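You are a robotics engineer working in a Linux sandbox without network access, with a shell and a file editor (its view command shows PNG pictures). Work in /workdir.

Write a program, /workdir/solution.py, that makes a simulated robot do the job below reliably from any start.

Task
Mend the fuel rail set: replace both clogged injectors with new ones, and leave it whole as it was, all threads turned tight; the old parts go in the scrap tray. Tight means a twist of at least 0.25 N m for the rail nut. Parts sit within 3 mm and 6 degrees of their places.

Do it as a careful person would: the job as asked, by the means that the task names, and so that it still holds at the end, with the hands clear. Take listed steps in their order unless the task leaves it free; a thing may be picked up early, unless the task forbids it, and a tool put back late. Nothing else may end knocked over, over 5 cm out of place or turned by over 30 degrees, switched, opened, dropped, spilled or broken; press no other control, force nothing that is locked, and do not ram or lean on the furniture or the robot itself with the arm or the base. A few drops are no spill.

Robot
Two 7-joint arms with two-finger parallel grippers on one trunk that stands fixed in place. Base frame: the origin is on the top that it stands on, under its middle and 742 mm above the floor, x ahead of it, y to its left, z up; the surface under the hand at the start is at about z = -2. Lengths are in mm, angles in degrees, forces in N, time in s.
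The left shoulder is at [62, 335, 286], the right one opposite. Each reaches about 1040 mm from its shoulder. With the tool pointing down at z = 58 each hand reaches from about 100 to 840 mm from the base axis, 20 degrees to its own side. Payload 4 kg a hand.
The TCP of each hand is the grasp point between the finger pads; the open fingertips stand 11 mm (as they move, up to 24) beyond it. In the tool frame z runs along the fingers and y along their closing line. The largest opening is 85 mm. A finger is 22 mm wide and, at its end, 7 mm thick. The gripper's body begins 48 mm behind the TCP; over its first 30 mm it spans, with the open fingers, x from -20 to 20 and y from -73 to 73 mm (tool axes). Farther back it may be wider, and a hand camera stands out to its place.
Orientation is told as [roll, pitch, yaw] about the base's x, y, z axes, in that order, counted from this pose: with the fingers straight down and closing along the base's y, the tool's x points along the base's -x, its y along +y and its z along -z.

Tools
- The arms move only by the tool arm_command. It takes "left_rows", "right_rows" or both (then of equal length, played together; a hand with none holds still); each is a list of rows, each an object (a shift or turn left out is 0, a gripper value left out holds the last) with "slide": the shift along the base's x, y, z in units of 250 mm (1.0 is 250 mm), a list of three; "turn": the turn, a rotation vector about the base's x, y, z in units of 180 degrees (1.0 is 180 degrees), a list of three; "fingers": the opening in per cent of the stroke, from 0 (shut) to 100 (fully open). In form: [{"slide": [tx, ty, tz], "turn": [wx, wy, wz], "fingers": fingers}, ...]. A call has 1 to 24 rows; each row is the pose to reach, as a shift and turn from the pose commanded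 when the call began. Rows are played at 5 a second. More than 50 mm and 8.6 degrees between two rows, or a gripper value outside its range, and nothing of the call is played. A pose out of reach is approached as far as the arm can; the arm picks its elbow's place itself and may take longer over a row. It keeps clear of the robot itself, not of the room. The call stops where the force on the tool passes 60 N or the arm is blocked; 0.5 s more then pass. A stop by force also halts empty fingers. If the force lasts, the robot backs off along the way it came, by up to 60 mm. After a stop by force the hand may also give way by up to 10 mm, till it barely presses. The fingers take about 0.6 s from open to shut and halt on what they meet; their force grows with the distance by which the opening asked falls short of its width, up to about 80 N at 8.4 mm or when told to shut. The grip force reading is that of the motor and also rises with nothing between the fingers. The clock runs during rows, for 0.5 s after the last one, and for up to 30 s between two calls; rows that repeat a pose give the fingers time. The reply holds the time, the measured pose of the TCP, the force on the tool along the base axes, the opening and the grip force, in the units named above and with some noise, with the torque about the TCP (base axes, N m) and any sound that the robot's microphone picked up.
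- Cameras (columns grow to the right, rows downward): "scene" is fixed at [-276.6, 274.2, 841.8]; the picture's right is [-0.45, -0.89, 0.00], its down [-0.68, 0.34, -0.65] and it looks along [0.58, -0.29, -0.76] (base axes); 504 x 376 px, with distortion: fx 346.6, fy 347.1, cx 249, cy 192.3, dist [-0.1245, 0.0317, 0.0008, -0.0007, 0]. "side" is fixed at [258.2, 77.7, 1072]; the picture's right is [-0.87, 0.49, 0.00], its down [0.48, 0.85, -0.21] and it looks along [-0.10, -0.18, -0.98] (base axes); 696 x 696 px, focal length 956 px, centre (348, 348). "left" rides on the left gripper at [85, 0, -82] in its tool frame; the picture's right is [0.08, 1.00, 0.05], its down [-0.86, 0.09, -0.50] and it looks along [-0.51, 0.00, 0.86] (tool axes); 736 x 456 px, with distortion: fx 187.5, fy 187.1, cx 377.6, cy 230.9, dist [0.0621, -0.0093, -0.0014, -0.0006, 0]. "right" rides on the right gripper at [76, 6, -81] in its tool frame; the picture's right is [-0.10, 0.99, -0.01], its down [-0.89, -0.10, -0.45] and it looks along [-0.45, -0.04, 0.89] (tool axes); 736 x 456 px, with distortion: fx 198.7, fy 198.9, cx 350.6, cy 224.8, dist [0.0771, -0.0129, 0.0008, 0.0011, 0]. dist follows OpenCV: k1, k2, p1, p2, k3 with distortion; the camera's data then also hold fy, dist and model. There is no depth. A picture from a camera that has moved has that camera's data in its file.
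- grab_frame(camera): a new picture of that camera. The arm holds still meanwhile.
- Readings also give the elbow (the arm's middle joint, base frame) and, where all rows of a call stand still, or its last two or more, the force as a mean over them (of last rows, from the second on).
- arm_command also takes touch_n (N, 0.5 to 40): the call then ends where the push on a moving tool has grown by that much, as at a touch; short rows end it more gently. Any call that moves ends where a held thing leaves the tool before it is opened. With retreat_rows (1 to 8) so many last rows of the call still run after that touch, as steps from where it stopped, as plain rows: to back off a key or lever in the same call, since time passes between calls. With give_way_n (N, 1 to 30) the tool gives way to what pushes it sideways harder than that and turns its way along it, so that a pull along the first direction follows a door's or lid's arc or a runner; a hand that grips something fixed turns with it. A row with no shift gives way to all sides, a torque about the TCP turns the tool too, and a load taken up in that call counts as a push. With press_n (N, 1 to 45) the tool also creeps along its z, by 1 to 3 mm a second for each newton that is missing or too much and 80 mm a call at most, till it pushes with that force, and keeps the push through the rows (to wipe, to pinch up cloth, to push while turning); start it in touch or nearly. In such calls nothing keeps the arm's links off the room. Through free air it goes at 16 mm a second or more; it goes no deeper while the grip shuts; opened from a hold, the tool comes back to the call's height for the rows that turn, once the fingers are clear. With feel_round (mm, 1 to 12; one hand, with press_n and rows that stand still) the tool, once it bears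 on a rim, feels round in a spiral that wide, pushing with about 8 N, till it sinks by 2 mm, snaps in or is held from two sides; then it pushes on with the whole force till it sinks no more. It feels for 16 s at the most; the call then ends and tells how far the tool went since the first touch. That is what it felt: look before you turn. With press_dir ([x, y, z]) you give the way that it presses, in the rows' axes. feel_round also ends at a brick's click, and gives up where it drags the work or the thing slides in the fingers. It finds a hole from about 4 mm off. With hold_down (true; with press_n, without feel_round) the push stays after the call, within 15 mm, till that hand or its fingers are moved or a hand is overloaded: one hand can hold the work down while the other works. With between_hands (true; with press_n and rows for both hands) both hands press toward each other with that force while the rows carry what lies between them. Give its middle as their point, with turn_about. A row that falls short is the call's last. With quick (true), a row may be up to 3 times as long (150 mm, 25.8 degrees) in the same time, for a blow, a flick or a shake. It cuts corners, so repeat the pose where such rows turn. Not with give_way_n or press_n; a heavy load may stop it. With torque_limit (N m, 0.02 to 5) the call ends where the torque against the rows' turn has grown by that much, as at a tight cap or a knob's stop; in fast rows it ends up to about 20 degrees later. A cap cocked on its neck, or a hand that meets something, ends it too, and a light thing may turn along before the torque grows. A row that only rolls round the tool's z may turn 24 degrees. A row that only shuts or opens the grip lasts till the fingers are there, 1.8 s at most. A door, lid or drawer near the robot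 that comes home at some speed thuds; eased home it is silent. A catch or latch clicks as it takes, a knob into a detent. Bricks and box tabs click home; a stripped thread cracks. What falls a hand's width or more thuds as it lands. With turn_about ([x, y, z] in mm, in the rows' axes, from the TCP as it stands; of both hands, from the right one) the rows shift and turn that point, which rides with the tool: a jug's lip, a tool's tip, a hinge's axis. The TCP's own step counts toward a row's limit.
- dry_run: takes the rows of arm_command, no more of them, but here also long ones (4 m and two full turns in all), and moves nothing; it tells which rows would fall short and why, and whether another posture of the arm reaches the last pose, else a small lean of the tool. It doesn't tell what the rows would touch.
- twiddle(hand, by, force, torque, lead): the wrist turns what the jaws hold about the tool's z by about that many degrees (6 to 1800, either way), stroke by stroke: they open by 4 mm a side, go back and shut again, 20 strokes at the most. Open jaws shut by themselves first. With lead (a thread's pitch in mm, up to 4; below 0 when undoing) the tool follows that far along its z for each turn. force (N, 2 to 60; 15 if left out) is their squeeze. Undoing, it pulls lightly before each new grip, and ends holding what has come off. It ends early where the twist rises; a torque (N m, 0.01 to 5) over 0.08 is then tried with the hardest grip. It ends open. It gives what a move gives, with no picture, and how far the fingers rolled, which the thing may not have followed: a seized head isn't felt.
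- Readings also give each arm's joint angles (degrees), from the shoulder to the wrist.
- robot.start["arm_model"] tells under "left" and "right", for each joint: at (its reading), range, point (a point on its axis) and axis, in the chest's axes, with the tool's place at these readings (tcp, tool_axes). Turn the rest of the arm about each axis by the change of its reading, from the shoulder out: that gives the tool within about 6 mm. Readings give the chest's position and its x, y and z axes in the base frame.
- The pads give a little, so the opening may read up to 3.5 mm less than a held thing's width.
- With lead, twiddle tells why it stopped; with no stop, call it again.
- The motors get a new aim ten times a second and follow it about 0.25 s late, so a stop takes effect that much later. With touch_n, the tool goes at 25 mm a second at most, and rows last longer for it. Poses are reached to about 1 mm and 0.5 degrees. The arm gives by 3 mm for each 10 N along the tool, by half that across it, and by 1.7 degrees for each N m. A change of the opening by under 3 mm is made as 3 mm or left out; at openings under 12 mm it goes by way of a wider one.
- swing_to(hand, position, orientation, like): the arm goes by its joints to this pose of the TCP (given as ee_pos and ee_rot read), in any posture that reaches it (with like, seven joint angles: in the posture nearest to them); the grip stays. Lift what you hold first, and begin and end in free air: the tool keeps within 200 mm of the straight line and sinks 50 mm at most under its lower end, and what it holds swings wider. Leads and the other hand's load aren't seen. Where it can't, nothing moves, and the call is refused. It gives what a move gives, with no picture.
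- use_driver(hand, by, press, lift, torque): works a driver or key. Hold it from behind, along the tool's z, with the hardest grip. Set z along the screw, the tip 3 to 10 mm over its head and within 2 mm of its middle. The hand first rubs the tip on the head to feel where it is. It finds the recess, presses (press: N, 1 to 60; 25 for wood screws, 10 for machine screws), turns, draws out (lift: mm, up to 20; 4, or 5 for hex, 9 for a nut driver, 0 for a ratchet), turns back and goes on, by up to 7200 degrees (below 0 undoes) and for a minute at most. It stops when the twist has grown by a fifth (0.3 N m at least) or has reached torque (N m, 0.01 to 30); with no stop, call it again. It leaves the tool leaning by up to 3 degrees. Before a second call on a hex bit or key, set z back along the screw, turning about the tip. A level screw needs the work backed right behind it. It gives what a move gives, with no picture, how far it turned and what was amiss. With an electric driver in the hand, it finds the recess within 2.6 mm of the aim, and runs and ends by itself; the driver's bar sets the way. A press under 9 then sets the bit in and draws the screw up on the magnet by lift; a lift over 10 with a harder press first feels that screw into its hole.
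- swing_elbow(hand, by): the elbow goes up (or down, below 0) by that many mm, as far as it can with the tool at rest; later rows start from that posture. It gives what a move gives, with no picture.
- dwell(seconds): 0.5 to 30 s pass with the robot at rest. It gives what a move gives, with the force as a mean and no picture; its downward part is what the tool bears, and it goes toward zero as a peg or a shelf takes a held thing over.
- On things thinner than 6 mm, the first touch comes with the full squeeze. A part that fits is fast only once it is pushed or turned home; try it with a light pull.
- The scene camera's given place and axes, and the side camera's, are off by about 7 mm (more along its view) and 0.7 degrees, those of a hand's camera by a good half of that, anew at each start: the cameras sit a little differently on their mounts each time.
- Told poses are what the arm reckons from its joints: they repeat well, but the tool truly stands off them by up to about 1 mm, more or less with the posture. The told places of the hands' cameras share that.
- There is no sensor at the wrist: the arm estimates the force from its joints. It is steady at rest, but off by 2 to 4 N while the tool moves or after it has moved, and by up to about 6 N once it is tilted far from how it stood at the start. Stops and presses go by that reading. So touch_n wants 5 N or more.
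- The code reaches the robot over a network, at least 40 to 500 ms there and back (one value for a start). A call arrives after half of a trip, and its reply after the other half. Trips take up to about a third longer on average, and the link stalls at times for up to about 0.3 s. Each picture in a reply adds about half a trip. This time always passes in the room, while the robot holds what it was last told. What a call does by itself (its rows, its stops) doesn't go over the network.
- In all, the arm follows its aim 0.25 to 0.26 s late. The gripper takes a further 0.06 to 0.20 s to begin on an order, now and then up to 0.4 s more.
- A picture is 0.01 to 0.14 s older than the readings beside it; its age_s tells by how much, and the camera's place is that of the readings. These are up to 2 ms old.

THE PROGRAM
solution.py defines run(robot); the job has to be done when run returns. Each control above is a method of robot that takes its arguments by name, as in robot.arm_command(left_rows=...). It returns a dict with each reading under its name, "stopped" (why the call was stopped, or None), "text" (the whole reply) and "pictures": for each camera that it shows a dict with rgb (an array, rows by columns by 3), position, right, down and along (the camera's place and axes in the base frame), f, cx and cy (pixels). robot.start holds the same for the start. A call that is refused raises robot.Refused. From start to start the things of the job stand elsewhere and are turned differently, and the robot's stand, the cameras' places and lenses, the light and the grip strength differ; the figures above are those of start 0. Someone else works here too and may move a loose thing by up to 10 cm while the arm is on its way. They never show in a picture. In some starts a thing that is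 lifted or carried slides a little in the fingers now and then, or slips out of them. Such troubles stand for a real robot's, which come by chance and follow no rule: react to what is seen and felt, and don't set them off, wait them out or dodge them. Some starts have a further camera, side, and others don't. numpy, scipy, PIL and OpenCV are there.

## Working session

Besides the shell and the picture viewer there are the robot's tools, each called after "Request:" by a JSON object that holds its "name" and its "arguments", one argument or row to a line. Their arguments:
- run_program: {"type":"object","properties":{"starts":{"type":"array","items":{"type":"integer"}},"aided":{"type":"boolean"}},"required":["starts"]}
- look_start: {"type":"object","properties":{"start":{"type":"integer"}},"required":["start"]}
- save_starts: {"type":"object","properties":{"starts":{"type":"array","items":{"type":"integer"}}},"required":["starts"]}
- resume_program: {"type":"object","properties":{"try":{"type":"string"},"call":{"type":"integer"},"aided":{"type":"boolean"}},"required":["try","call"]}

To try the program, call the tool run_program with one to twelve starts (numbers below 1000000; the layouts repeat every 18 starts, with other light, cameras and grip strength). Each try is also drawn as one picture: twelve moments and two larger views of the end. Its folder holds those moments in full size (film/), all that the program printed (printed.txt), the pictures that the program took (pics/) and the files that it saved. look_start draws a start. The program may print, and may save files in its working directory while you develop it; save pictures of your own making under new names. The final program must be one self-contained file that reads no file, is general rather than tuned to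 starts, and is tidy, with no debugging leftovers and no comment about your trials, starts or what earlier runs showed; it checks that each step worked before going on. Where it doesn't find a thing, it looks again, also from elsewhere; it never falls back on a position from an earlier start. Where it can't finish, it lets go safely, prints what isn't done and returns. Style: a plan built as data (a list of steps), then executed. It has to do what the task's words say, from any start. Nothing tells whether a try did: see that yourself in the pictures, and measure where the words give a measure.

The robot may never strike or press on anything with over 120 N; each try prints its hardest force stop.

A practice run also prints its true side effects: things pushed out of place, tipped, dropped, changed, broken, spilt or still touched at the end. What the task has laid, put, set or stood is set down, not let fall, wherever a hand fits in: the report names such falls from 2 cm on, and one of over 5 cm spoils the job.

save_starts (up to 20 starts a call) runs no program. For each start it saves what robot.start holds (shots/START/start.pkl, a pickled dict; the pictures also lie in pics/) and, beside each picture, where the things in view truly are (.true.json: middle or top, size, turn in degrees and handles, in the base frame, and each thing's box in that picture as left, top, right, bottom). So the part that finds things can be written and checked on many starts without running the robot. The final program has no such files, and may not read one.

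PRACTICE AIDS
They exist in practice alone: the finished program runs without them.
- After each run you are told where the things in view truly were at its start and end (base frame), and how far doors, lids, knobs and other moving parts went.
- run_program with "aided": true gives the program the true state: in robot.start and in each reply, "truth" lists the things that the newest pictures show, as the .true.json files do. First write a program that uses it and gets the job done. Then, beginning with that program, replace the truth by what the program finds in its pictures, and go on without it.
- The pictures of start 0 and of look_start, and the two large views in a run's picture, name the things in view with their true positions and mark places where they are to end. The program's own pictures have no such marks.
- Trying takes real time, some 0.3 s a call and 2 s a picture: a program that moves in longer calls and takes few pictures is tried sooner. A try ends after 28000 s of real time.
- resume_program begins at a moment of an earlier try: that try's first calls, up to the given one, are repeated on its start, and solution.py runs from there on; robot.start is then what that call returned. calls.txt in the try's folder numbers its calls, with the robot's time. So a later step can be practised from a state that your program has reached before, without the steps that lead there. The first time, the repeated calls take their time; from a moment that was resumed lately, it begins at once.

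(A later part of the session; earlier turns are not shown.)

```bash
cd /workdir/dev && cat src/e_hands.py
```

```text
# ---------------------------------------------------------------- the hands

FREE_ROOM = 25.0


class Slip(Trouble):
    """A thing has slipped out of a hand."""

    def __init__(self, hand, thing):
        super().__init__(f"the {thing.name} slipped out of the {hand.name} hand")
        self.thing = thing


def true_camera_shift(view):
    """How far a hand camera truly is off its told place, found from where it sees the open fingers.

    The view is given in the tool frame, and so is the shift.
    """
    h, t = OPEN / 2, fingertip(OPEN)
    edges = [(np.multiply(a, (1, side, 1)), np.multiply(b, (1, side, 1)), side) for side in (-1, 1)
             for a, b in (((-11, h, t - 30), (-11, h, t - 4)), ((-6.5, h, t), (7.5, h, t)))]
    points = np.vstack([np.linspace(a, b, 10) for a, b, _ in edges])
    along = np.repeat([unit(b - a) * side for a, b, side in edges], 10, axis=0)
    normals = unit(view.project(points + along) - view.project(points))[:, ::-1] * (1, -1)
    across = np.arange(-14, 14.1, 0.7)
    shifts = box(across, across, np.arange(-14, 14.1, 2)) @ axes_from(view.camera.at, Y).T
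    pixels, light = view.project(points - shifts[:, None]), np.log(view.tint("light") + 20)
    contrast = np.clip(sample(light, pixels + normals) - sample(light, pixels - normals), -0.6, 0.6).mean(1)
    shift = shifts[contrast.argmax()]
    for _ in range(3):
        seen = find_edges(view, "dark", view.project(points - shift), normals, 2)[0]
        shift = least_squares(lambda d: ((view.project(points - d) - seen) * normals).sum(1), shift,
                              loss="soft_l1", f_scale=0.3).x
    return shift


class Hand:
    """One arm with its gripper and camera. `readings` is shared by both hands."""

    def __init__(self, robot, name, readings):
        self.robot, self.name, self.readings = robot, name, readings
        self.side = 1 if name == "left" else -1
        self.shoulder = SHOULDER * (1, self.side, 1)
        self.rest = from_above((280, 480 * self.side, 380), 90 * self.side)
        self.aim = self.pose
        self.mount = self.pose.inverse() @ camera_of(robot.start["pictures"][name])
        self.correction = upright(true_camera_shift(View(robot.start["pictures"][name], self.mount)) @ self.mount.axes)
        self.held, self.grip, self.held_gap = None, None, 0.0
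        self.random = np.random.default_rng(0)

    def read(self, what):
        return np.array(self.readings[f"{self.name}_{what}"], float)

    @property
    def pose(self):
        return Pose(self.read("ee_pos"), Rotation.from_euler("xyz", self.read("ee_rot"), degrees=True).as_matrix() @ DOWN)

    @property
    def gap(self):
        return float(self.read("finger_gap"))

    @property
    def push(self):
        """The force with which the tool pushes down; below 0 it pulls."""
        return self.read("contact_force")[2]

    @property
    def load(self):
        """The parts of what is held, in the tool frame."""
        return self.held.parts(self.grip) if self.held else []

    def reach_to(self, point):
        return norm((point - self.shoulder)[:2])

    def heard(self, sound):
        return any(line.startswith("heard") and sound in line for line in self.readings["text"].splitlines())

    def arm_parts(self, tool=None):
        """The arm's links as they stand, or as they would with the tool at a pose."""
        elbow = elbow_for(self.side, tool) if tool else self.read("elbow")
        return [rod(self.shoulder, elbow, 62), rod(elbow, (tool or self.pose).backed(HAND_LENGTH).at, 55)]

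    def parts(self, tool=None):
        return self.arm_parts(tool) + (tool or self.pose).place(gripper_parts(self.gap) + WRIST_PARTS + self.load)

    def gauge(self, obstacles, gap=None):
        """A function that tells how much room the arm and its load would have with the tool at a pose."""
        points = hand_points(round(gap or self.gap))
        points = np.vstack([points, wireframe(self.load, 15)]) if self.held else points

        def room(tool):
            forearm = np.linspace(elbow_for(self.side, tool), tool.backed(HAND_LENGTH).at, 8)
            return obstacles.clearance(tool(points), obstacles.clearance(forearm, 105) - 50)

        return room

    def view(self, picture):
        view = View(picture, camera_of(picture) @ self.correction)
        view.tool = camera_of(picture) @ self.mount.inverse()
        return view.without(view.tool.place(gripper_parts(self.gap)))

    def look(self):
        return self.view(self.robot.grab_frame(camera=self.name)["pictures"][self.name])

    def take(self, thing):
        self.held, self.grip, self.held_gap = thing, self.pose.inverse() @ thing.pose, self.gap

    def leave(self):
        """Notes that the held thing stays where it is now."""
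        thing, self.held = self.held, None
        thing.pose = self.pose @ self.grip
        return thing

    def rows(self, poses):
        """The rows for poses, with turns that run on smoothly past half a revolution."""
        rows, last = [], ORIGIN
        for shift, vector in map(self.aim.way_to, poses):
            last = min(vector, vector - 360 * unit(vector), key=lambda v: norm(v - last))
            rows.append({"slide": (shift / 250).tolist(), "turn": (last / 180).tolist()})
        return rows

    def command(self, rows, **options):
        """Plays rows and tells whether they were stopped."""
        self.readings.update(self.robot.arm_command(**{f"{self.name}_rows": rows}, **options))
        self.aim = self.aim.moved(np.multiply(rows[-1].get("slide", ORIGIN), 250))
        self.aim = self.aim.turned(np.multiply(rows[-1].get("turn", ORIGIN), 180))
        stopped = bool(self.readings["stopped"])
        if stopped or "out of reach" in self.readings["text"]:
            self.aim = self.pose
        if self.held and self.gap < self.held_gap / 2:
            raise Slip(self, self.leave())
        return stopped

    def set_gap(self, gap):
        self.command([{"fingers": float(np.clip(gap / 85 * 100, 0, 100))}])

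    def is_at(self, pose, slack):
        shift, vector = self.pose.way_to(pose)
        return norm(shift) < slack and norm(vector) < slack * 0.6

    def follow(self, poses, gap=None):
        """Goes through poses in free air and comes to rest at the last."""
        poses = [*poses, poses[-1]]
        for first in range(0, len(poses), 24):
            rows = self.rows(poses[first:first + 24])
            if gap is not None:
                rows[0]["fingers"] = float(np.clip(gap / 85 * 100, 0, 100))
            if self.command(rows):
                raise Trouble(f"the {self.name} arm was stopped on its way")
        if not self.is_at(poses[-1], 2.0):
            self.command([{}, {}])
        if not self.is_at(poses[-1], 8.0):
            raise Trouble(f"the {self.name} arm did not get to its place")

    def line(self, goal, step, start=None):
        start = start or self.aim
        shift, vector = start.way_to(goal)
        count = int(max(norm(shift) / step, norm(vector) / 8)) + 1
        return [start.moved(shift * k / count).turned(vector * k / count) for k in range(1, count + 1)]

    def move(self, goal, step=30, gap=None):
        self.follow(self.line(goal, step), gap)

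    def settle(self, goal, slack=0.5):
        """Goes to a pose and corrects what the readings show to be left over."""
        for _ in range(4):
            if self.is_at(goal, slack):
                break
            self.aim = self.pose
            self.move(goal)

    def shift(self, vector, step=30, **options):
        """Shifts the aim, in touch with things or not, and tells whether that was stopped."""
        return self.command(self.rows(self.line(self.aim.moved(vector), step)), **options)

    def feel(self, vector):
        """Shifts slowly and tells whether that ended at a touch."""
        return self.shift(vector, max(2.0, norm(vector) / 23), touch_n=6)

    def is_held_down(self):
        """Tells by a light pull whether what the fingers grip is fast."""
        height = self.pose.at[2]
        self.shift(4 * Z)
        rise = self.pose.at[2] - height
        self.shift(-4 * Z)
        return rise < 2.5

    def roll(self, angle, rise=0.0, step=23, **options):
        """Turns the upright tool about the vertical, and tells whether that was stopped."""
        count = int(abs(angle) / step) + 1
        axis = -self.aim.axes[:, 2]
        return self.command([{"turn": (axis * angle * k / count / 180).tolist(), "slide": [0, 0, rise * k / count / 250]}
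                             for k in range(1, count + 1)], **options)

    def can_bend_to(self, pose):
        joints = joints_for(self.side, pose)
        return all(JOINTS_POSSIBLE[k, 0] <= joints[k] <= JOINTS_POSSIBLE[k, 1] for k in (3, 5))

    def raised(self, pose, height):
        """The pose lifted toward a height, as far as the joints allow."""
        while pose.at[2] < height and self.can_bend_to(pose.moved(20 * Z)):
            pose = pose.moved(20 * Z)
        return pose

    def drawn_clear(self, pose, room):
        """The pose drawn back until it has room round it, as far as the joints allow."""
        best, most = pose, room(pose)
        for backed in map(pose.backed, range(15, 160, 15)):
            if most >= FREE_ROOM or not self.can_bend_to(backed):
                break
            best, most = max((best, most), (backed, room(backed)), key=lambda pair: pair[1])
        return best

    def arc(self, first, last):
        """The tool poses by which the joints go straight from one posture to another."""
        fine = [tool_for(self.side, joints) for joints in np.linspace(first, last, int(abs(last - first).max() / 3) + 2)]
        steps = [max(norm(shift) / 40, norm(vector) / 7) for shift, vector in map(Pose.way_to, fine, fine[1:])]
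        shares = np.interp(np.linspace(0, sum(steps), int(sum(steps) + 1.99)), np.cumsum([0] + steps), np.linspace(0, 1, len(fine)))
        return [tool_for(self.side, first + (last - first) * share) for share in shares[1:]]

    def search(self, first, last, is_free):
        """A free route between postures, from trees of short moves grown at both ends; None if they do not meet."""
        def nearest(tree, joints):
            return min(tree, key=lambda path: norm((path[-1] - joints) * JOINT_LEVERS))

        trees = [[first]], [[last]]
        for count in range(1200):
            target = self.random.uniform(*JOINTS_POSSIBLE.T)
            path = nearest(trees[count % 2], target)
            path = path + [path[-1] + (target - path[-1]) * min(1, self.random.uniform(4, 25) / norm((target - path[-1]) * JOINT_LEVERS))]
            if is_free(self.arc(*path[-2:])):
                trees[count % 2].append(path)
                rest = nearest(trees[1 - count % 2], path[-1])
                if is_free(self.arc(path[-1], rest[-1])):
                    path, route = (rest + path[::-1] if count % 2 else path + rest[::-1]), []
                    while len(path) > 1:
                        far = next(k for k in range(len(path) - 1, 0, -1) if k == 1 or is_free(self.arc(path[0], path[k])))
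                        route, path = route + self.arc(path[0], path[far]), path[far:]
                    return route
        return None

    def routes(self, start, goal, room):
        """Free routes between two poses: first those that rise, cross and sink, the lowest first; then searched ones."""
        def is_free(route):
            return all(-120 < pose.at[0] < 720 and abs(pose.at[1]) < 660 and room(pose) >= needed
                       for pose in route[1::2] + route[::2])

        needed = min(FREE_ROOM, room(start), room(goal)) - 3
        for height in (0, 120, 180, 240, 320, 420):
            up, down = self.raised(start, height), self.raised(goal, height)
            crossing = self.arc(joints_for(self.side, up), joints_for(self.side, down))
            route = self.line(up, 40, start) + crossing + self.line(goal, 30, down)
            if is_free(route):
                yield route
        for needed in (needed, needed, min(needed, 12)):
            route = self.search(joints_for(self.side, start), joints_for(self.side, goal), is_free)
            if route:
                yield route

    def can_follow(self, poses):
        some = poses[::-(len(poses) // 24 + 1)][::-1]
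        try:
            return "every row is in reach" in self.robot.dry_run(**{f"{self.name}_rows": self.rows(some)})["text"]
        except self.robot.Refused:
            return False

    def swing(self, goal):
        angles = Rotation.from_matrix(goal.axes @ DOWN).as_euler("xyz", degrees=True)
        self.readings.update(self.robot.swing_to(hand=self.name, position=goal.at.tolist(), orientation=angles.tolist(),
                                                 like=joints_for(self.side, goal).tolist()))
        self.aim = self.pose

    def travel(self, goal, obstacles, gap=None):
        """Goes to a pose, clear of the obstacles, and arrives with this opening."""
        gauges = [self.gauge(obstacles, opening) for opening in {round(self.gap), round(gap or self.gap)}]

        def room(pose):
            return min(gauge(pose) for gauge in gauges)

        way_out, way_in = self.drawn_clear(self.aim, room), self.drawn_clear(goal, room)
        if way_out is not self.aim:
            self.move(way_out)
        for route in self.routes(way_out, way_in, room):
            route += self.line(goal, 25, way_in)
            if self.can_follow(route):
                return self.follow(route, gap)
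        raise Trouble(f"the {self.name} arm finds no way to its place")
```

```bash
cd /workdir/dev && cat src/f_finding.py
```

```text
# ---------------------------------------------------------------- finding things

WORK_AREA = (-80, 680), (-620, 620)


def injector_outlines(pose, scale):
    body, ends = pose.place(INJECTOR_BODY, scale), pose.place(INJECTOR_ENDS, scale)
    return [("green", body, ends + pose.place(INJECTOR_SOCKET, scale)), ("any", ends, body),
            ("line", pose.place(INJECTOR_RINGS, scale), body + ends)]


def about_middle(pose, scale, change):
    """An injector's pose, nudged about the middle of its body."""
    middle = upright(BODY_MIDDLE * scale * Z)
    return pose @ middle.nudged(change) @ middle.inverse()


def injector_overlap(views, pose, scale):
    return overlap(views, *injector_outlines(pose, scale)[0])


def fit_injector(views, pose, scale):
    """Refines a new injector's pose; also tells how well it then matches, from 0 to 1."""
    x, shares = align(views, lambda x: injector_outlines(about_middle(pose, scale, x), scale), (4, 4, 4, 5, 5, 20))
    pose = about_middle(pose, scale, x)
    return pose, 0.6 * injector_overlap(views, pose, scale) + shares @ (0.2, 0.1, 0.1)


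def injector_pose(views, middle, scale):
    """As fit_injector, for one whose green body is about here, whichever way it lies or stands."""
    def best_fits(guesses, count):
        different = []
        for guess in sorted(guesses, key=lambda pose: -injector_overlap(views, pose, scale)):
            if len(different) < count and all(norm(guess.way_to(other)[1]) > 35 for other in different):
                different.append(guess)
        return [fit_injector(views, guess, scale) for guess in different]

    rests = [turn(Y * 90) @ turn(Z * roll) for roll in (10, 170, 270)] + [np.eye(3)]
    fits = best_fits([Pose(middle - axes @ (0, -2, BODY_MIDDLE) * scale, axes)
                      for axes in (turn(Z * yaw) @ rest for yaw in range(0, 360, 15) for rest in rests)], 4)
    likeliest = max(fits, key=lambda fit: fit[1])[0]
    for end_for_end in (0, 180):
        pose = about_middle(likeliest, scale, (0, 0, 0, 0, end_for_end, 0))
        fits += best_fits([pose @ upright(ORIGIN, roll) for roll in range(0, 360, 15)], 2)
    return max(fits, key=lambda fit: fit[1])


def green_middle(views, near, reach):
    """The middle of the green patch nearest to a point, from the views that show it; None if none does."""
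    weights, target, found = 0.02 * np.outer(Z, Z), 0.02 * near[2] * Z, False
    for view in views:
        chart = Chart.around(near, reach + 30, 1.5)
        middles = [patch.mean(0) for patch in chart.patches(chart.votes([view], lambda v: v.mask("green")) > 0.5, 150, 2000)]
        middles = [middle for middle in middles if norm(middle - near) < reach]
        if middles:
            middle = min(middles, key=lambda middle: norm(middle - near))
            across = np.eye(3) - np.outer(*[unit(middle - view.camera.at)] * 2)
            weights, target, found = weights + across, target + across @ middle, True
    return np.linalg.solve(weights, target) if found else None


def green_places(views, table):
    """Places on the table where the views agree that something green lies or stands, the likeliest first."""
    places = []
    for height in (10, 38):
        chart = Chart(*WORK_AREA, table + height, 2.5)
        votes = chart.votes(views, lambda view: view.mask("green"))
        places += [(len(patch) * level, patch.mean(0)) for level in (0.3, 0.6) for patch in chart.patches(votes > level, 100, 2500)]
    chosen = []
    for _, place in sorted(places, key=lambda place: -place[0]):
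        if all(norm((place - other)[:2]) > 28 for other in chosen):
            chosen.append(place)
    return chosen


def find_injectors(views, table, scale):
    """The poses of the loose new injectors, the likeliest first."""
    poses = []
    for place in green_places(views, table)[:5]:
        patch = place + box((-8, 0, 8), (-8, 0, 8), (0,))
        showing = [view for view in views if sample(view.mask("green"), view.project(patch)).mean() > 0.15]
        middle = green_middle(showing, place, 30)
        if middle is not None and all(norm(middle - pose(BODY_MIDDLE * scale * Z)) > 18 for pose in poses):
            pose, quality = injector_pose(showing, middle, scale)
            poses += [pose] * bool(quality > 0.3)
    return poses


def nut_outlines(pose, scale):
    return [("any", [pose(NUT_RIM * scale)], []), ("dark", [pose(NUT_HOLE * scale)], [])]


def nut_places(views, near, reach, scale):
    """Upright poses round a point at which the views show a nut's rim and hole, the likeliest first."""
    chart = Chart.around(near, reach, 1.0)
    a = np.arange(16) * np.pi / 8
    outward = np.column_stack([np.cos(a), np.sin(a)])
    score, count = 0.0, 0.5
    for view in views:
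        pixels = view.project(chart.points + NUT_RIM[0, 2] * scale * Z)
        light, seen = np.log(sample(view.tint("light"), pixels) + 10), sample(view.clear, pixels)

        def ring(image, radius):
            return np.array([np.roll(image, -step, (0, 1)) for step in np.round(outward * radius * scale).astype(int)])

        face = ring(light, 8)
        rim = np.minimum(abs(ring(light, 10) - ring(light, 14)), 0.5).mean(0)
        hole = np.minimum(np.median(face, axis=0) - ring(light, 2.5).mean(0), 0.6)
        whole = ring(seen, 14).min(0) > 0.99
        score, count = score + whole * (rim + hole - 2 * face.std(0)), count + whole
    score = np.float32(score / count)
    peaks = (score == cv2.dilate(score, np.ones((15, 15)))) & (score > 0.1)
    return [upright(place) for place in chart.points[peaks][np.argsort(-score[peaks])]]


def fit_nut(views, pose, scale):
    """Refines the place of an upright nut; also tells how well it then matches, from 0 to 1."""
    x, shares = align(views, lambda x: nut_outlines(pose.moved(x), scale), (2, 2, 2), (4, 3, 2.5, 2.5))
    return pose.moved(x), shares.mean()


def rail_outlines(pose, scale, covers=()):
    return [("blue", pose.place([RAIL_TUBE, *RAIL_EARS, *RAIL_CUPS], scale), [pose(RAIL_VALVE * scale), *covers])]


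def rough_rail(views, height):
    """The middle and direction of the long blue patch at this height, and its length; None without one."""
    chart = Chart(*WORK_AREA, height, 2.5)
    blue = cv2.dilate(np.uint8(chart.votes(views, lambda view: view.mask("blue")) > 0.55), np.ones((7, 7)))
    for pose, (length, width) in map(rectangle, chart.patches(blue, 4000)):
        if 250 < length < 420 and width < 80:
            return pose, length
    return None


def find_set(views):
    """The manifold's frame and the scale of the set, from the mounted rail; None if it isn't seen."""
    rough = rough_rail(views, RAIL_HEIGHT + 20)
    if rough is None:
        return None
    pose = rough[0] if rough[0].axes[0, 1] > 0 else rough[0].turned(Z * 180)

    def rail(x):
        return pose.nudged((*x[:3], 0, 0, x[3])) @ upright(-22 * x[4] * Z)

    def shape(x):
        nuts = [rail(x)(np.array([stud, 0, 32]) * x[4]) for stud in STUDS]
        return rail_outlines(rail(x), x[4], [nut + NUT * x[4] for nut in nuts]) + [
            outline for nut in nuts for outline in nut_outlines(upright(nut), x[4])]

    fits = []
    for start in ((0, 0, 0, 0, scale) for scale in (0.92, 0.97, 1.02, 1.07)):
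        x, shares = align(views, lambda x: shape(x + start), (8, 5, 8, 2, 0.04))
        fits.append((shares[0] + shares[1:].mean(), x + start))
    x = max(fits, key=lambda fit: fit[0])[1]
    return rail(x) @ upright(-RAIL_HEIGHT * x[4] * Z), x[4]


def find_tray(views, table):
    """The scrap tray's pose and its half sides and height; None if it isn't seen."""
    chart = Chart(*WORK_AREA, table + 15, 2.5)
    for patch in chart.patches(chart.votes(views, lambda view: view.mask("red")) > 0.55, 6000, 40000):
        pose, size = rectangle(patch)
        if size[0] < 1.5 * size[1]:
            start = np.array([0, 0, 0, size[0] / 2 - 2, size[1] / 2 - 2, 35])

            def tray(x):
                return pose.nudged((x[0], x[1], -15, 0, 0, x[2]))

            def shape(x):
                return [("red", [tray(x)(box((-x[3], x[3]), (-x[4], x[4]), (0, x[5])))], [])]

            x = start + align(views, lambda x: shape(x + start), (8, 8, 5, 8, 8, 3), (8, 6, 4, 3, 3))[0]
            return tray(x), x[3:]
    return None


def find_holder(views, frame, scale):
    """The pose of the spares holder, a black plate with two pale sockets beside the manifold; None if it isn't seen."""
    places = frame(box(np.r_[-360:-190:3, 190:360:3], np.arange(-90, 90, 3), (0,)))
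    plate = np.vstack([box((-19, 19), np.linspace(-54, 54, 6), (4,)), box((-8, 8), (-54, 54), (4,))])
    sockets = np.vstack([lathe((21, 10.5), sides=6) + (0, y, 0) for y in (-32, 32)])
    around = np.vstack([box((-29, 29), np.linspace(-54, 54, 4), (0,)), box((-12, 12), (-64, 64), (0,))])
    contrasts = contrast(views, places, np.vstack([sockets, around]) * scale @ frame.axes.T, plate * scale @ frame.axes.T)
    if contrasts.max() < 0.35:
        return None

    def holder(x):
        return Pose(places[contrasts.argmax()] + (*x, 0), frame.axes)

    def shape(x):
        plate, *sockets = holder(x).place(HOLDER, scale)
        return [("dark", [plate], sockets), ("light", sockets, [])]

    return holder(align(views, shape, (3, 3), (3, 2.5, 2))[0])


def find_leaflet(views, frame):
    """The space that the leaflet takes up behind the manifold, from print that two views both show.

    If too little of it is matched, that is all the space in which it may stand.
    """
    sheet = frame @ Pose(180 * Y, turn(X * (90 - LEAFLET_LEAN)))
    grid = sheet(Chart((-450, 450), (0, 340), 0, 1.0).points)
    sift, features, points = cv2.SIFT_create(contrastThreshold=0.02), [], []
    for view in views:
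        pixels = view.project(grid)
        clear = cv2.erode(np.uint8(sample(view.clear, pixels) > 0.99), np.ones((9, 9)))
        spots, descriptors = sift.detectAndCompute(np.uint8(sample(view.tint("light"), pixels).clip(0, 255)), clear)
        if len(spots) > 2:
            rays = unit([grid[round(spot.pt[1]), round(spot.pt[0])] - view.camera.at for spot in spots])
            features.append((view.camera.at, rays, descriptors))
    for (eye, rays, descriptors), (other_eye, other_rays, others) in itertools.combinations(features, 2):
        for best, second in cv2.BFMatcher().knnMatch(descriptors, others, k=2):
            a, b = rays[best.queryIdx], other_rays[best.trainIdx]
            if best.distance < 0.8 * second.distance and angle_between(a, b) > 8:
                along, other_along, miss = np.linalg.solve(np.column_stack([a, -b, unit(np.cross(a, b))]), other_eye - eye)
                if abs(miss) < 6 and min(along, other_along) > 0:
                    points.append(eye + along * a)
    points = np.array([point for point in points if 15 < frame.local(point)[2] < 320]).reshape(-1, 3)
    best = np.zeros((0, 3))
    for yaw, foot in itertools.product(range(-24, 25), range(100, 320, 3)):
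        stand = frame @ upright(foot * Y, yaw)
        local = stand.local(points)
        on_sheet = local[abs(local[:, 1] - local[:, 2] * np.tan(np.radians(LEAFLET_LEAN))) < 6]
        if len(on_sheet) > len(best):
            best, pose = on_sheet, stand
    if len(best) < 25:
        return (frame @ upright(125 * Y))(LEAFLET * (400, 1, 1))
    left, right = np.percentile(best[:, 0], (0.5, 99.5))
    half = max((right - left) / 2 + 35, LEAFLET_WIDTH - (right - left) / 2)
    return (pose @ upright((left + right) / 2 * X))(LEAFLET * (half, 1, 1))


def plain_table(views, chart):
    """Which points of a chart the views show as bare table: even, and of the colour that most of it has."""
    def plain(view):
        logs = np.log(cv2.GaussianBlur(view.rgb, (0, 0), 1.5) + 10)
        hues = logs - logs.mean(2, keepdims=True)
        pixels = view.project(chart.points[view.shows(chart.points)]).astype(int)
        usual = np.median(hues[pixels[:, 1], pixels[:, 0]], axis=0) if len(pixels) else ORIGIN
        even = cv2.morphologyEx(logs.mean(2), cv2.MORPH_GRADIENT, np.ones((5, 5))) < 0.15
        return (even & (norm(hues - usual) < 0.08)) & view.clear

    return chart.votes(views, plain) > 0.6
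```

```bash
cd /workdir/dev && cat src/g_bench.py src/h_worker.py
```

```text
# ---------------------------------------------------------------- the loose things

@dataclass(eq=False)
class Grasp:
    """A way to take a thing. `hold` names the place where it is gripped."""
    tool: Pose
    width: float
    hold: str = "top"
    cost: float = 0.0


@dataclass(eq=False)
class Thing:
    """A loose part with its pose as last seen or left. `home` is where `taker` took it off the set."""
    pose: Pose
    scale: float
    mounted: bool = True
    home: Pose = None
    taker: Hand = None

    def parts(self, pose=None):
        return (pose or self.pose).place(self.shape, self.scale)

    def middle(self, pose=None):
        return (pose or self.pose)(self.middle_height * self.scale * Z)

    def top_grasp(self, facing, pose=None):
        """The grasp along the thing's own z, with the camera toward this heading in the thing's frame."""
        width = self.top_width * self.scale
        return Grasp((pose or self.pose) @ from_above((self.tip_height * self.scale + fingertip(width)) * Z, facing), width)

    def fit_in_hand(self, sightings, grip):
        """Refines the thing's pose in a hand from pairs of a view and that hand's pose."""
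        pivot = upright((fingertip(self.top_width) - 4) * Z)

        def slid(x):
            return pivot.nudged((x[0], 0, x[1], 0, x[2], 0)) @ pivot.inverse() @ grip @ upright(ORIGIN, x[3])

        views = [view.seen_from(tool) for view, tool in sightings]
        return slid(align(views, lambda x: self.outlines(slid(x).moved(x[4] * Y)), (*self.slides, 0.3))[0])


class Nut(Thing):
    name, shape = "nut", [NUT]
    middle_height, tip_height, top_width, slides = 7.5, 2.5, 24.6, (2, 0.05, 0.05, 1e-3)

    def outlines(self, pose):
        return nut_outlines(pose, self.scale)

    def refit(self, views):
        pose, quality = fit_nut(views, self.pose, self.scale)
        return pose if quality > 0.55 else None

    def find(self, views, reach):
        fits = [fit_nut(views, pose, self.scale) for pose in nut_places(views, self.pose.at, reach + 20, self.scale)[:4]]
        return min((pose for pose, quality in fits if quality > 0.55), key=lambda pose: norm(pose.at - self.pose.at), default=None)

    def grasps(self, table):
        return [self.top_grasp(facing) for facing in range(0, 360, 20)]


class Rail(Thing):
    name, shape = "rail", RAIL
    middle_height, tip_height, top_width, slides = 22.0, 15.0, 22.0, (2, 2, 2, 1e-3)

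    def outlines(self, pose):
        return rail_outlines(pose, self.scale)

    def refit(self, views, pose=None):
        pose = pose or self.pose
        x, shares = align(views, lambda x: self.outlines(pose.nudged((*x[:3], 0, 0, x[3]))), (3, 3, 2, 2))
        return pose.nudged((*x[:3], 0, 0, x[3])) if shares[0] > 0.5 else None

    def find(self, views, reach):
        return self.refit(views)

    def grasps(self, table):
        return [self.top_grasp(facing) for facing in (0, 180)]


class Injector(Thing):
    name, shape = "injector", INJECTOR
    middle_height, tip_height, top_width, slides = BODY_MIDDLE, 55.0, 12.8, (2, 2, 5, 10)

    def outlines(self, pose):
        return injector_outlines(pose, self.scale)

    def refit(self, views):
        pose, quality = fit_injector(views, self.pose, self.scale)
        return pose if quality > 0.55 and injector_overlap(views[-1:], pose, self.scale) > 0.4 else None

    def find(self, views, reach):
        middle = green_middle(views, self.middle(), reach)
        if middle is None:
            return None
        pose, quality = injector_pose(views, middle, self.scale)
        return pose if quality > 0.55 else None

    def grasps(self, table):
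        """By the inlet if it stands. Else across the nozzle end or, where that is cramped, elsewhere."""
        axis = self.pose.axes[:, 2]
        if axis[2] > 0.7:
            return [self.top_grasp(facing) for facing in range(0, 360, 15)]
        across, grasps = unit(np.cross(axis, Z)), []
        for (hold, height, width, closing, cost), pitch, lean, facing in itertools.product(
                [("nozzle", 12, 17.8, across, 0), ("nozzle", 17.5, 19.8, across, 0.7),
                 ("inlet", 62, 12.8, across, 0.5), ("ends", 32, 63.5, axis, 0.5)],
                (0, -13, 13, -26, 26, -39, 39), (0, -9, 9), (-1, 1)):
            along = np.cross(Z, closing)
            axes = turn(along * lean) @ turn(closing * pitch) @ axes_from(-Z, along * facing)
            width *= self.scale
            spot = self.pose((height + 0.12 * pitch * (hold != "ends")) * self.scale * Z)
            tool = Pose(spot, axes).backed(fingertip(width) - 8)
            lowest = tool(box((-11, 11), (-width / 2 - 13, width / 2 + 13), (fingertip(width),)))[:, 2].min()
            grasps.append(Grasp(tool.backed(max(0, table + 1.5 - lowest) / -axes[2, 2]), width, hold,
                                cost + (pitch / 30) ** 2 + (lean / 8) ** 2))
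        return grasps


# ---------------------------------------------------------------- the bench

class Bench:
    """What is known about the table and the things on it."""

    def __init__(self, views):
        found = find_set(views)
        if found is None:
            raise Trouble("the fuel rail is not in view")
        self.frame, self.scale = found
        self.rail = Rail(self.spot(0, RAIL_HEIGHT), self.scale)
        self.nuts = [Nut(self.spot(x, NUT_HEIGHT), self.scale) for x in STUDS]
        self.seated = [Injector(self.spot(x, SEAT_HEIGHT), self.scale) for x in SEATS]
        self.leaflet = find_leaflet(views, self.frame)
        views = [view.without([self.leaflet] + self.rail.parts()) for view in views]
        self.clogged_seats = self.find_clogged(views)
        views = [view.without(part for injector in self.seated for part in injector.parts()) for view in views]
        self.tray, self.tray_size = find_tray(views, self.table) or (None, None)
        self.spares = [Injector(pose, self.scale, False) for pose in find_injectors(views, self.table, self.scale)[:2]]
        if self.tray is None or len(self.spares) < 2:
            raise Trouble("the scrap tray or a new injector is not in view")
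        views = [view.without(self.frame.place(MANIFOLD, self.scale)) for view in views]
        self.holder = find_holder(views, self.frame, self.scale)
        self.chart = Chart((60, 700), (-480, 480), self.table, 5)
        self.bare = plain_table(views, self.chart) & (abs(self.frame.local(self.chart.points)[..., :2]) < (520, 380)).all(2)
        self.things = [self.rail, *self.nuts, *self.seated, *self.spares]

    def find_clogged(self, views):
        """The two seats whose injectors are not green."""
        greens = np.array([injector_overlap(views, injector.pose, self.scale) for injector in self.seated])
        order = np.argsort(greens)
        if greens[order[2]] < 0.15 + greens[order[1]]:
            raise Trouble("the clogged injectors cannot be told from the good ones")
        return sorted(order[:2])

    @property
    def table(self):
        return self.frame.at[2]

    def spot(self, x, height):
        return self.frame @ upright(np.array([x, 0, height]) * self.scale)

    def set_studs(self, first, second):
        """Takes the manifold's frame from where the studs come through the rail's ears."""
        self.scale = norm(second - first) / (STUDS[1] - STUDS[0])
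        self.frame = upright((first + second) / 2 - NUT_HEIGHT * self.scale * Z, heading(second - first))
        self.rail.pose = self.spot(0, RAIL_HEIGHT)
        for injector, x in zip(self.seated, SEATS):
            injector.pose = self.spot(x, SEAT_HEIGHT)
        for thing in self.things:
            thing.scale = self.scale

    def tray_parts(self):
        a, b, height = self.tray_size
        walls = [wall * (sign, sign, 1) for sign in (-1, 1)
                 for wall in (box((a - 6, a), (-b, b), (0, height)), box((-a, a), (b - 6, b), (0, height)))]
        return self.tray.place(walls)

    def parts(self, leave_out):
        """All that stands on the table."""
        return (self.frame.place(MANIFOLD, self.scale) + [self.leaflet] + self.tray_parts()
                + (self.holder.place(HOLDER, self.scale) if self.holder else [])
                + [part for thing in self.things if thing not in leave_out for part in thing.parts()])

    def free_room(self, leave_out):
        """A function that tells how far points are from anything that is not bare table."""
        def cells(points):
            return ((points - self.chart.points[0, 0]) / self.chart.step)[..., 1::-1]

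        free = np.pad(np.uint8(self.bare)[1:-1, 1:-1], 1)
        for part in self.parts(leave_out) + STAND_PARTS:
            paint(free, cells(part), 0)
        room = cv2.distanceTransform(free, cv2.DIST_L2, 5) * self.chart.step
        return lambda points: float(sample(room, cells(points)).min())
# ---------------------------------------------------------------- looking, taking and putting down

SURVEY = [((280, 130, 380), 75), ((260, 130, 380), -165), ((280, 480, 380), 90)]
WIDER_SURVEY = [((200, 60, 300), 170), ((420, 330, 400), 0), ((150, 560, 300), -10), ((330, 0, 420), 0)]
UNSEEN_SPACE = [box((130, 900), (-450, 450), (-10, 160)), box((380, 900), (-450, 450), (-10, 310))]
PLAY = 12.0
MAY_BE_MOVED = 120.0


def cheapest(options, room_of, least, ample=15.0):
    """The choice with the lowest cost among pairs (cost, choice), where a lack of room adds to the cost."""
    lowest, best = np.inf, None
    for cost, choice in sorted(options, key=lambda option: option[0]):
        if cost >= lowest:
            break
        room = room_of(choice)
        cost += 4 * max(0.0, (ample - room) / (ample - least)) ** 2
        if room >= least and cost < lowest:
            lowest, best = cost, choice
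    if best is None:
        raise Trouble("there is no pose with room enough")
    return best


class Worker:
    """Both hands at the bench."""

    def __init__(self, robot):
        readings = dict(robot.start)
        self.hands = [Hand(robot, name, readings) for name in ("left", "right")]
        self.views = [self.past_robot(hand, hand.view(robot.start["pictures"][hand.name])) for hand in self.hands]
        self.bench, self.tried = None, []

    def other(self, hand):
        return self.hands[hand is self.hands[0]]

    def holder_of(self, thing):
        return next((hand for hand in self.hands if hand.held is thing), None)

    def surroundings(self, *leave_out):
        held = [hand.held for hand in self.hands]
        return STAND_PARTS + (self.bench.parts([*held, *leave_out]) if self.bench else UNSEEN_SPACE)

    def travel(self, hand, goal, gap=None):
        table = box((-300, 1200), (-1200, 1200), (-99, self.bench.table if self.bench else 0))
        hand.travel(goal, Solid(self.surroundings() + self.other(hand).parts() + [table]), gap)

    def send_to_rest(self, hand):
        if not hand.is_at(hand.rest, 10):
            self.travel(hand, hand.rest)

    def go(self, hand, goal, gap=None):
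        """Brings a hand to a pose, with the other one out of the way."""
        self.send_to_rest(self.other(hand))
        self.travel(hand, goal, gap)

    def choose(self, options, leave_out=(), least=2.0, ample=15.0):
        """The best of options (cost, hand, tool poses, opening, ...) without its cost. Those tried before count as worse."""
        solids = {hand: Solid(self.surroundings(*leave_out) + self.other(hand).parts(self.other(hand).rest))
                  for hand in self.hands}
        gauge = functools.cache(lambda hand, gap: hand.gauge(solids[hand], gap))

        def cost_of(cost, hand, poses):
            tried = sum(user is hand and norm(pose.at - poses[0].at) < 10 and abs(pose.axes - poses[0].axes).max() < 0.2
                        for user, pose in self.tried)
            return cost + max(strain(hand.side, pose) for pose in poses) + tried

        choice = cheapest([(cost_of(*option[:3]), option[1:]) for option in options],
                          lambda choice: min(map(gauge(choice[0], choice[2]), choice[1])), least, ample)
        self.tried.append((choice[0], choice[1][0]))
        return choice

    def past_robot(self, hand, view):
        return view.without(STAND_PARTS + hand.arm_parts() + self.other(hand).parts())

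    def look(self, hand, thing=None):
        """A view without the robot and, if a thing is looked at, without the others of its kind."""
        others = [other for other in self.bench.things if type(other) is type(thing) and other is not thing] if thing else []
        return self.past_robot(hand, hand.look()).without(part for other in others for part in other.parts())

    def survey(self, spots):
        views = []
        for hand, (place, facing) in itertools.product(self.hands, spots):
            self.go(hand, from_above(np.multiply(place, (1, hand.side, 1)), facing * hand.side), OPEN)
            views.append(self.look(hand))
        return views

    def close_views(self, thing, hands):
        """Two views of a thing's place from different sides."""
        middle, views = thing.middle(), []
        blockers = Solid(self.surroundings(thing))
        poses = [(distance / 100 + norm(tilt) / 25, from_above(middle, facing).turned(tilt).backed(distance))
                 for facing in range(0, 360, 30) for distance in (75, 120, 170, 230)
                 for tilt in [ORIGIN] + [25 * turn(Z * way) @ X for way in range(0, 360, 90)]]
        for _ in range(2):
            options = []
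            for hand, (cost, pose) in itertools.product(hands, poses):
                eye = pose(hand.mount.at)
                if all(angle_between(eye - middle, view.camera.at - middle) > 28 for view in views):
                    cost += 3 * (blockers.clearance(np.linspace(middle + 12 * Z, eye, 30)) < 2)
                    cost += hand.reach_to(middle) / 600 + norm(hand.aim.way_to(pose)[1]) / 500
                    options.append((cost, hand, [pose], OPEN))
            hand, (pose,), _ = self.choose(options, least=10, ample=45)
            self.go(hand, pose, OPEN)
            views.append(self.look(hand, thing))
            hands = [hand]
        return views

    def locate(self, thing, hands):
        """Finds a thing anew round its last known place, and returns the views that show it."""
        for _ in range(3):
            views, before = self.close_views(thing, hands), thing.middle()
            pose = thing.find(views, MAY_BE_MOVED)
            if pose is None:
                raise Trouble(f"the {thing.name} is not where it was")
            thing.pose = pose
            if norm(thing.middle() - before) < 35:
                break
        return views

    def close_on(self, hand, thing, tool, width):
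        """Goes the last way to a tool pose and shuts the fingers on a thing."""
        hand.settle(tool.backed(20))
        if hand.feel(tool.at - hand.aim.at):
            if norm(hand.pose.at - tool.at) > 4:
                raise Trouble(f"the fingers met something on their way to the {thing.name}")
            hand.settle(hand.pose.backed(1.5))
        hand.set_gap(0)
        if abs(hand.gap - width) > 3.5:
            raise Trouble(f"the fingers did not shut on the {thing.name}")

    def pick_up(self, thing, cost_of):
        """Takes a loose thing by the best grasp, with cost_of(hand, grasp) added. Returns the hand and the grasp."""
        views = self.locate(thing, self.hands)

        def choose(keep=None):
            return self.choose([(grasp.cost + cost_of(hand, grasp) - (hand is keep and hand.is_at(grasp.tool.backed(40), 10)),
                                 hand, [grasp.tool, grasp.tool.backed(20), grasp.tool.backed(40)], grasp.width + play, grasp)
                                for hand in self.hands for grasp in thing.grasps(self.bench.table) for play in (PLAY,)],
                               [thing], least=-1, ample=8)

        hand, poses, gap, grasp = choose()
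        self.go(hand, poses[-1], gap)
        pose = thing.refit(views + [self.look(hand, thing)])
        if pose is None:
            raise Trouble(f"the {thing.name} is no longer where it was")
        thing.pose = pose
        self.tried.pop()
        hand, poses, gap, grasp = choose(hand)
        if not hand.is_at(poses[-1], 10) or abs(hand.gap - gap) > 3:
            self.go(hand, poses[-1], gap)
        self.close_on(hand, thing, grasp.tool, grasp.width)
        hand.take(thing)
        hand.move(hand.aim.moved(30 * Z), 8)
        return hand, grasp

    def let_go(self, hand):
        """Opens the fingers and draws back."""
        if hand.held:
            hand.leave()
        hand.set_gap(min(hand.gap + PLAY, OPEN))
        hand.move(hand.aim.backed(35), 12)

    def park(self, hand, reachers):
        """Sets the held thing down on free table, where these hands can reach it."""
        thing, options = hand.held, []
        lying = Pose(ORIGIN, thing.pose.axes)
        lying = lying.moved(-thing.middle(lying) * (1, 1, 0) - np.vstack(thing.parts(lying))[:, 2].min() * Z)
        footprint, room_at = wireframe([np.vstack(thing.parts(lying))], 30), self.bench.free_room([thing])
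        for place in box(range(120, 640, 25), range(-450, 451, 25), (self.bench.table,)):
            if room_at(place[None]) > 35 and all(250 < user.reach_to(place) < 660 for user in reachers):
                for yaw in range(0, 360, 15 if thing is self.bench.rail else 45):
                    room, tool = room_at(upright(place, yaw)(footprint)), upright(place, yaw) @ lying @ hand.grip.inverse()
                    if room > 15:
                        cost = norm(place - hand.aim.at) / 600 + abs(wrap(yaw)) / 400 + max(0, 3 - room / 20) ** 2
                        options.append((cost, hand, [tool], hand.gap + PLAY))
        tool = self.choose(options, least=10, ample=40)[1][0]
        self.go(hand, tool.moved(14 * Z))
        if not hand.feel(-24 * Z) or hand.pose.at[2] > tool.at[2] + 8:
            raise Trouble(f"the {thing.name} did not come down on the table")
        self.let_go(hand)

    def lower_into(self, hand, tool, above, slack, offsets):
        """Lowers the held thing until the tool is within slack of a pose; where it lands higher, tries beside."""
        for offset in offsets:
            hand.settle(tool.nudged((offset[0], offset[1], 0, 0, 0, offset[2])).moved(above * Z))
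            hand.feel(-(above + 5) * Z)
            if hand.pose.at[2] < tool.at[2] + slack:
                return
            hand.shift((tool.at[2] + above - hand.pose.at[2]) * Z)
        raise Trouble(f"the {hand.held.name} does not go into its place")

    def hand_over(self, giver, taker, seat):
        """Passes an injector that is held by its nozzle end to a hand that takes it by the inlet."""
        injector, options = giver.held, []
        facings = {facing: strain(taker.side, injector.top_grasp(facing, seat).tool) + (wrap(facing + 90) / 60) ** 2
                   for facing in range(0, 360, 15)}
        facings = {facing: cost for facing, cost in facings.items() if cost < min(facings.values()) + 1}
        for place, toward, rise, roll in itertools.product(((280, 0, 290), (330, 0, 380), (230, 0, 330), (400, 0, 450)),
                                                           (70, 90, 110, 130), (15, 35, 55, 75), range(0, 360, 20)):
            axis = turn(Z * toward * taker.side) @ turn(Y * -rise) @ X
            pose = Pose(np.array(place, float), axes_from(axis, Z) @ turn(Z * roll))
            giving = pose @ giver.grip.inverse()
            cost = strain(giver.side, giving)
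            if cost < 2:
                for facing, extra in facings.items():
                    taking = injector.top_grasp(facing, pose).tool
                    options.append((cost + extra + strain(taker.side, taking), (giving, taking, facing)))
        gap = injector.top_width + 2 * PLAY
        room = {hand: hand.gauge(Solid(self.surroundings()), gap) for hand in self.hands}
        giving, taking, facing = cheapest(options, lambda choice: min(room[giver](choice[0]), room[taker](choice[1])), 25, 50)
        self.go(giver, giving)
        self.travel(taker, taking.backed(30), gap)
        injector.pose = giver.pose @ giver.grip
        pose = injector.refit([self.look_between(hand) for hand in (taker, giver)])
        if pose is None:
            raise Trouble("the injector is not seen in the hand")
        injector.pose = pose
        giver.take(injector)
        grasp = injector.top_grasp(facing)
        self.close_on(taker, injector, grasp.tool, grasp.width)
        taker.take(injector)
        self.let_go(giver)
        taker.grip = injector.fit_in_hand([(self.look_between(hand), taker.pose) for hand in (taker, giver)],
                                          injector.top_grasp(facing, upright(ORIGIN)).tool.inverse())

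    def look_between(self, hand):
        other = self.other(hand)
        return hand.look().without(other.pose.place(gripper_parts(other.gap)))

    def check_grip(self, hand):
        """Looks how the held thing sits in the fingers now."""
        hand.grip = hand.held.fit_in_hand([(hand.look(), hand.pose)], hand.grip)

    def recover(self):
        """Draws the hands back from whatever they were at."""
        for hand in self.hands:
            if not hand.is_at(hand.rest, 10):
                hand.aim = hand.pose
                if not hand.held:
                    hand.set_gap(min(hand.gap + PLAY / 2, OPEN))
                hand.shift(-25 * hand.aim.axes[:, 2], 8)
```

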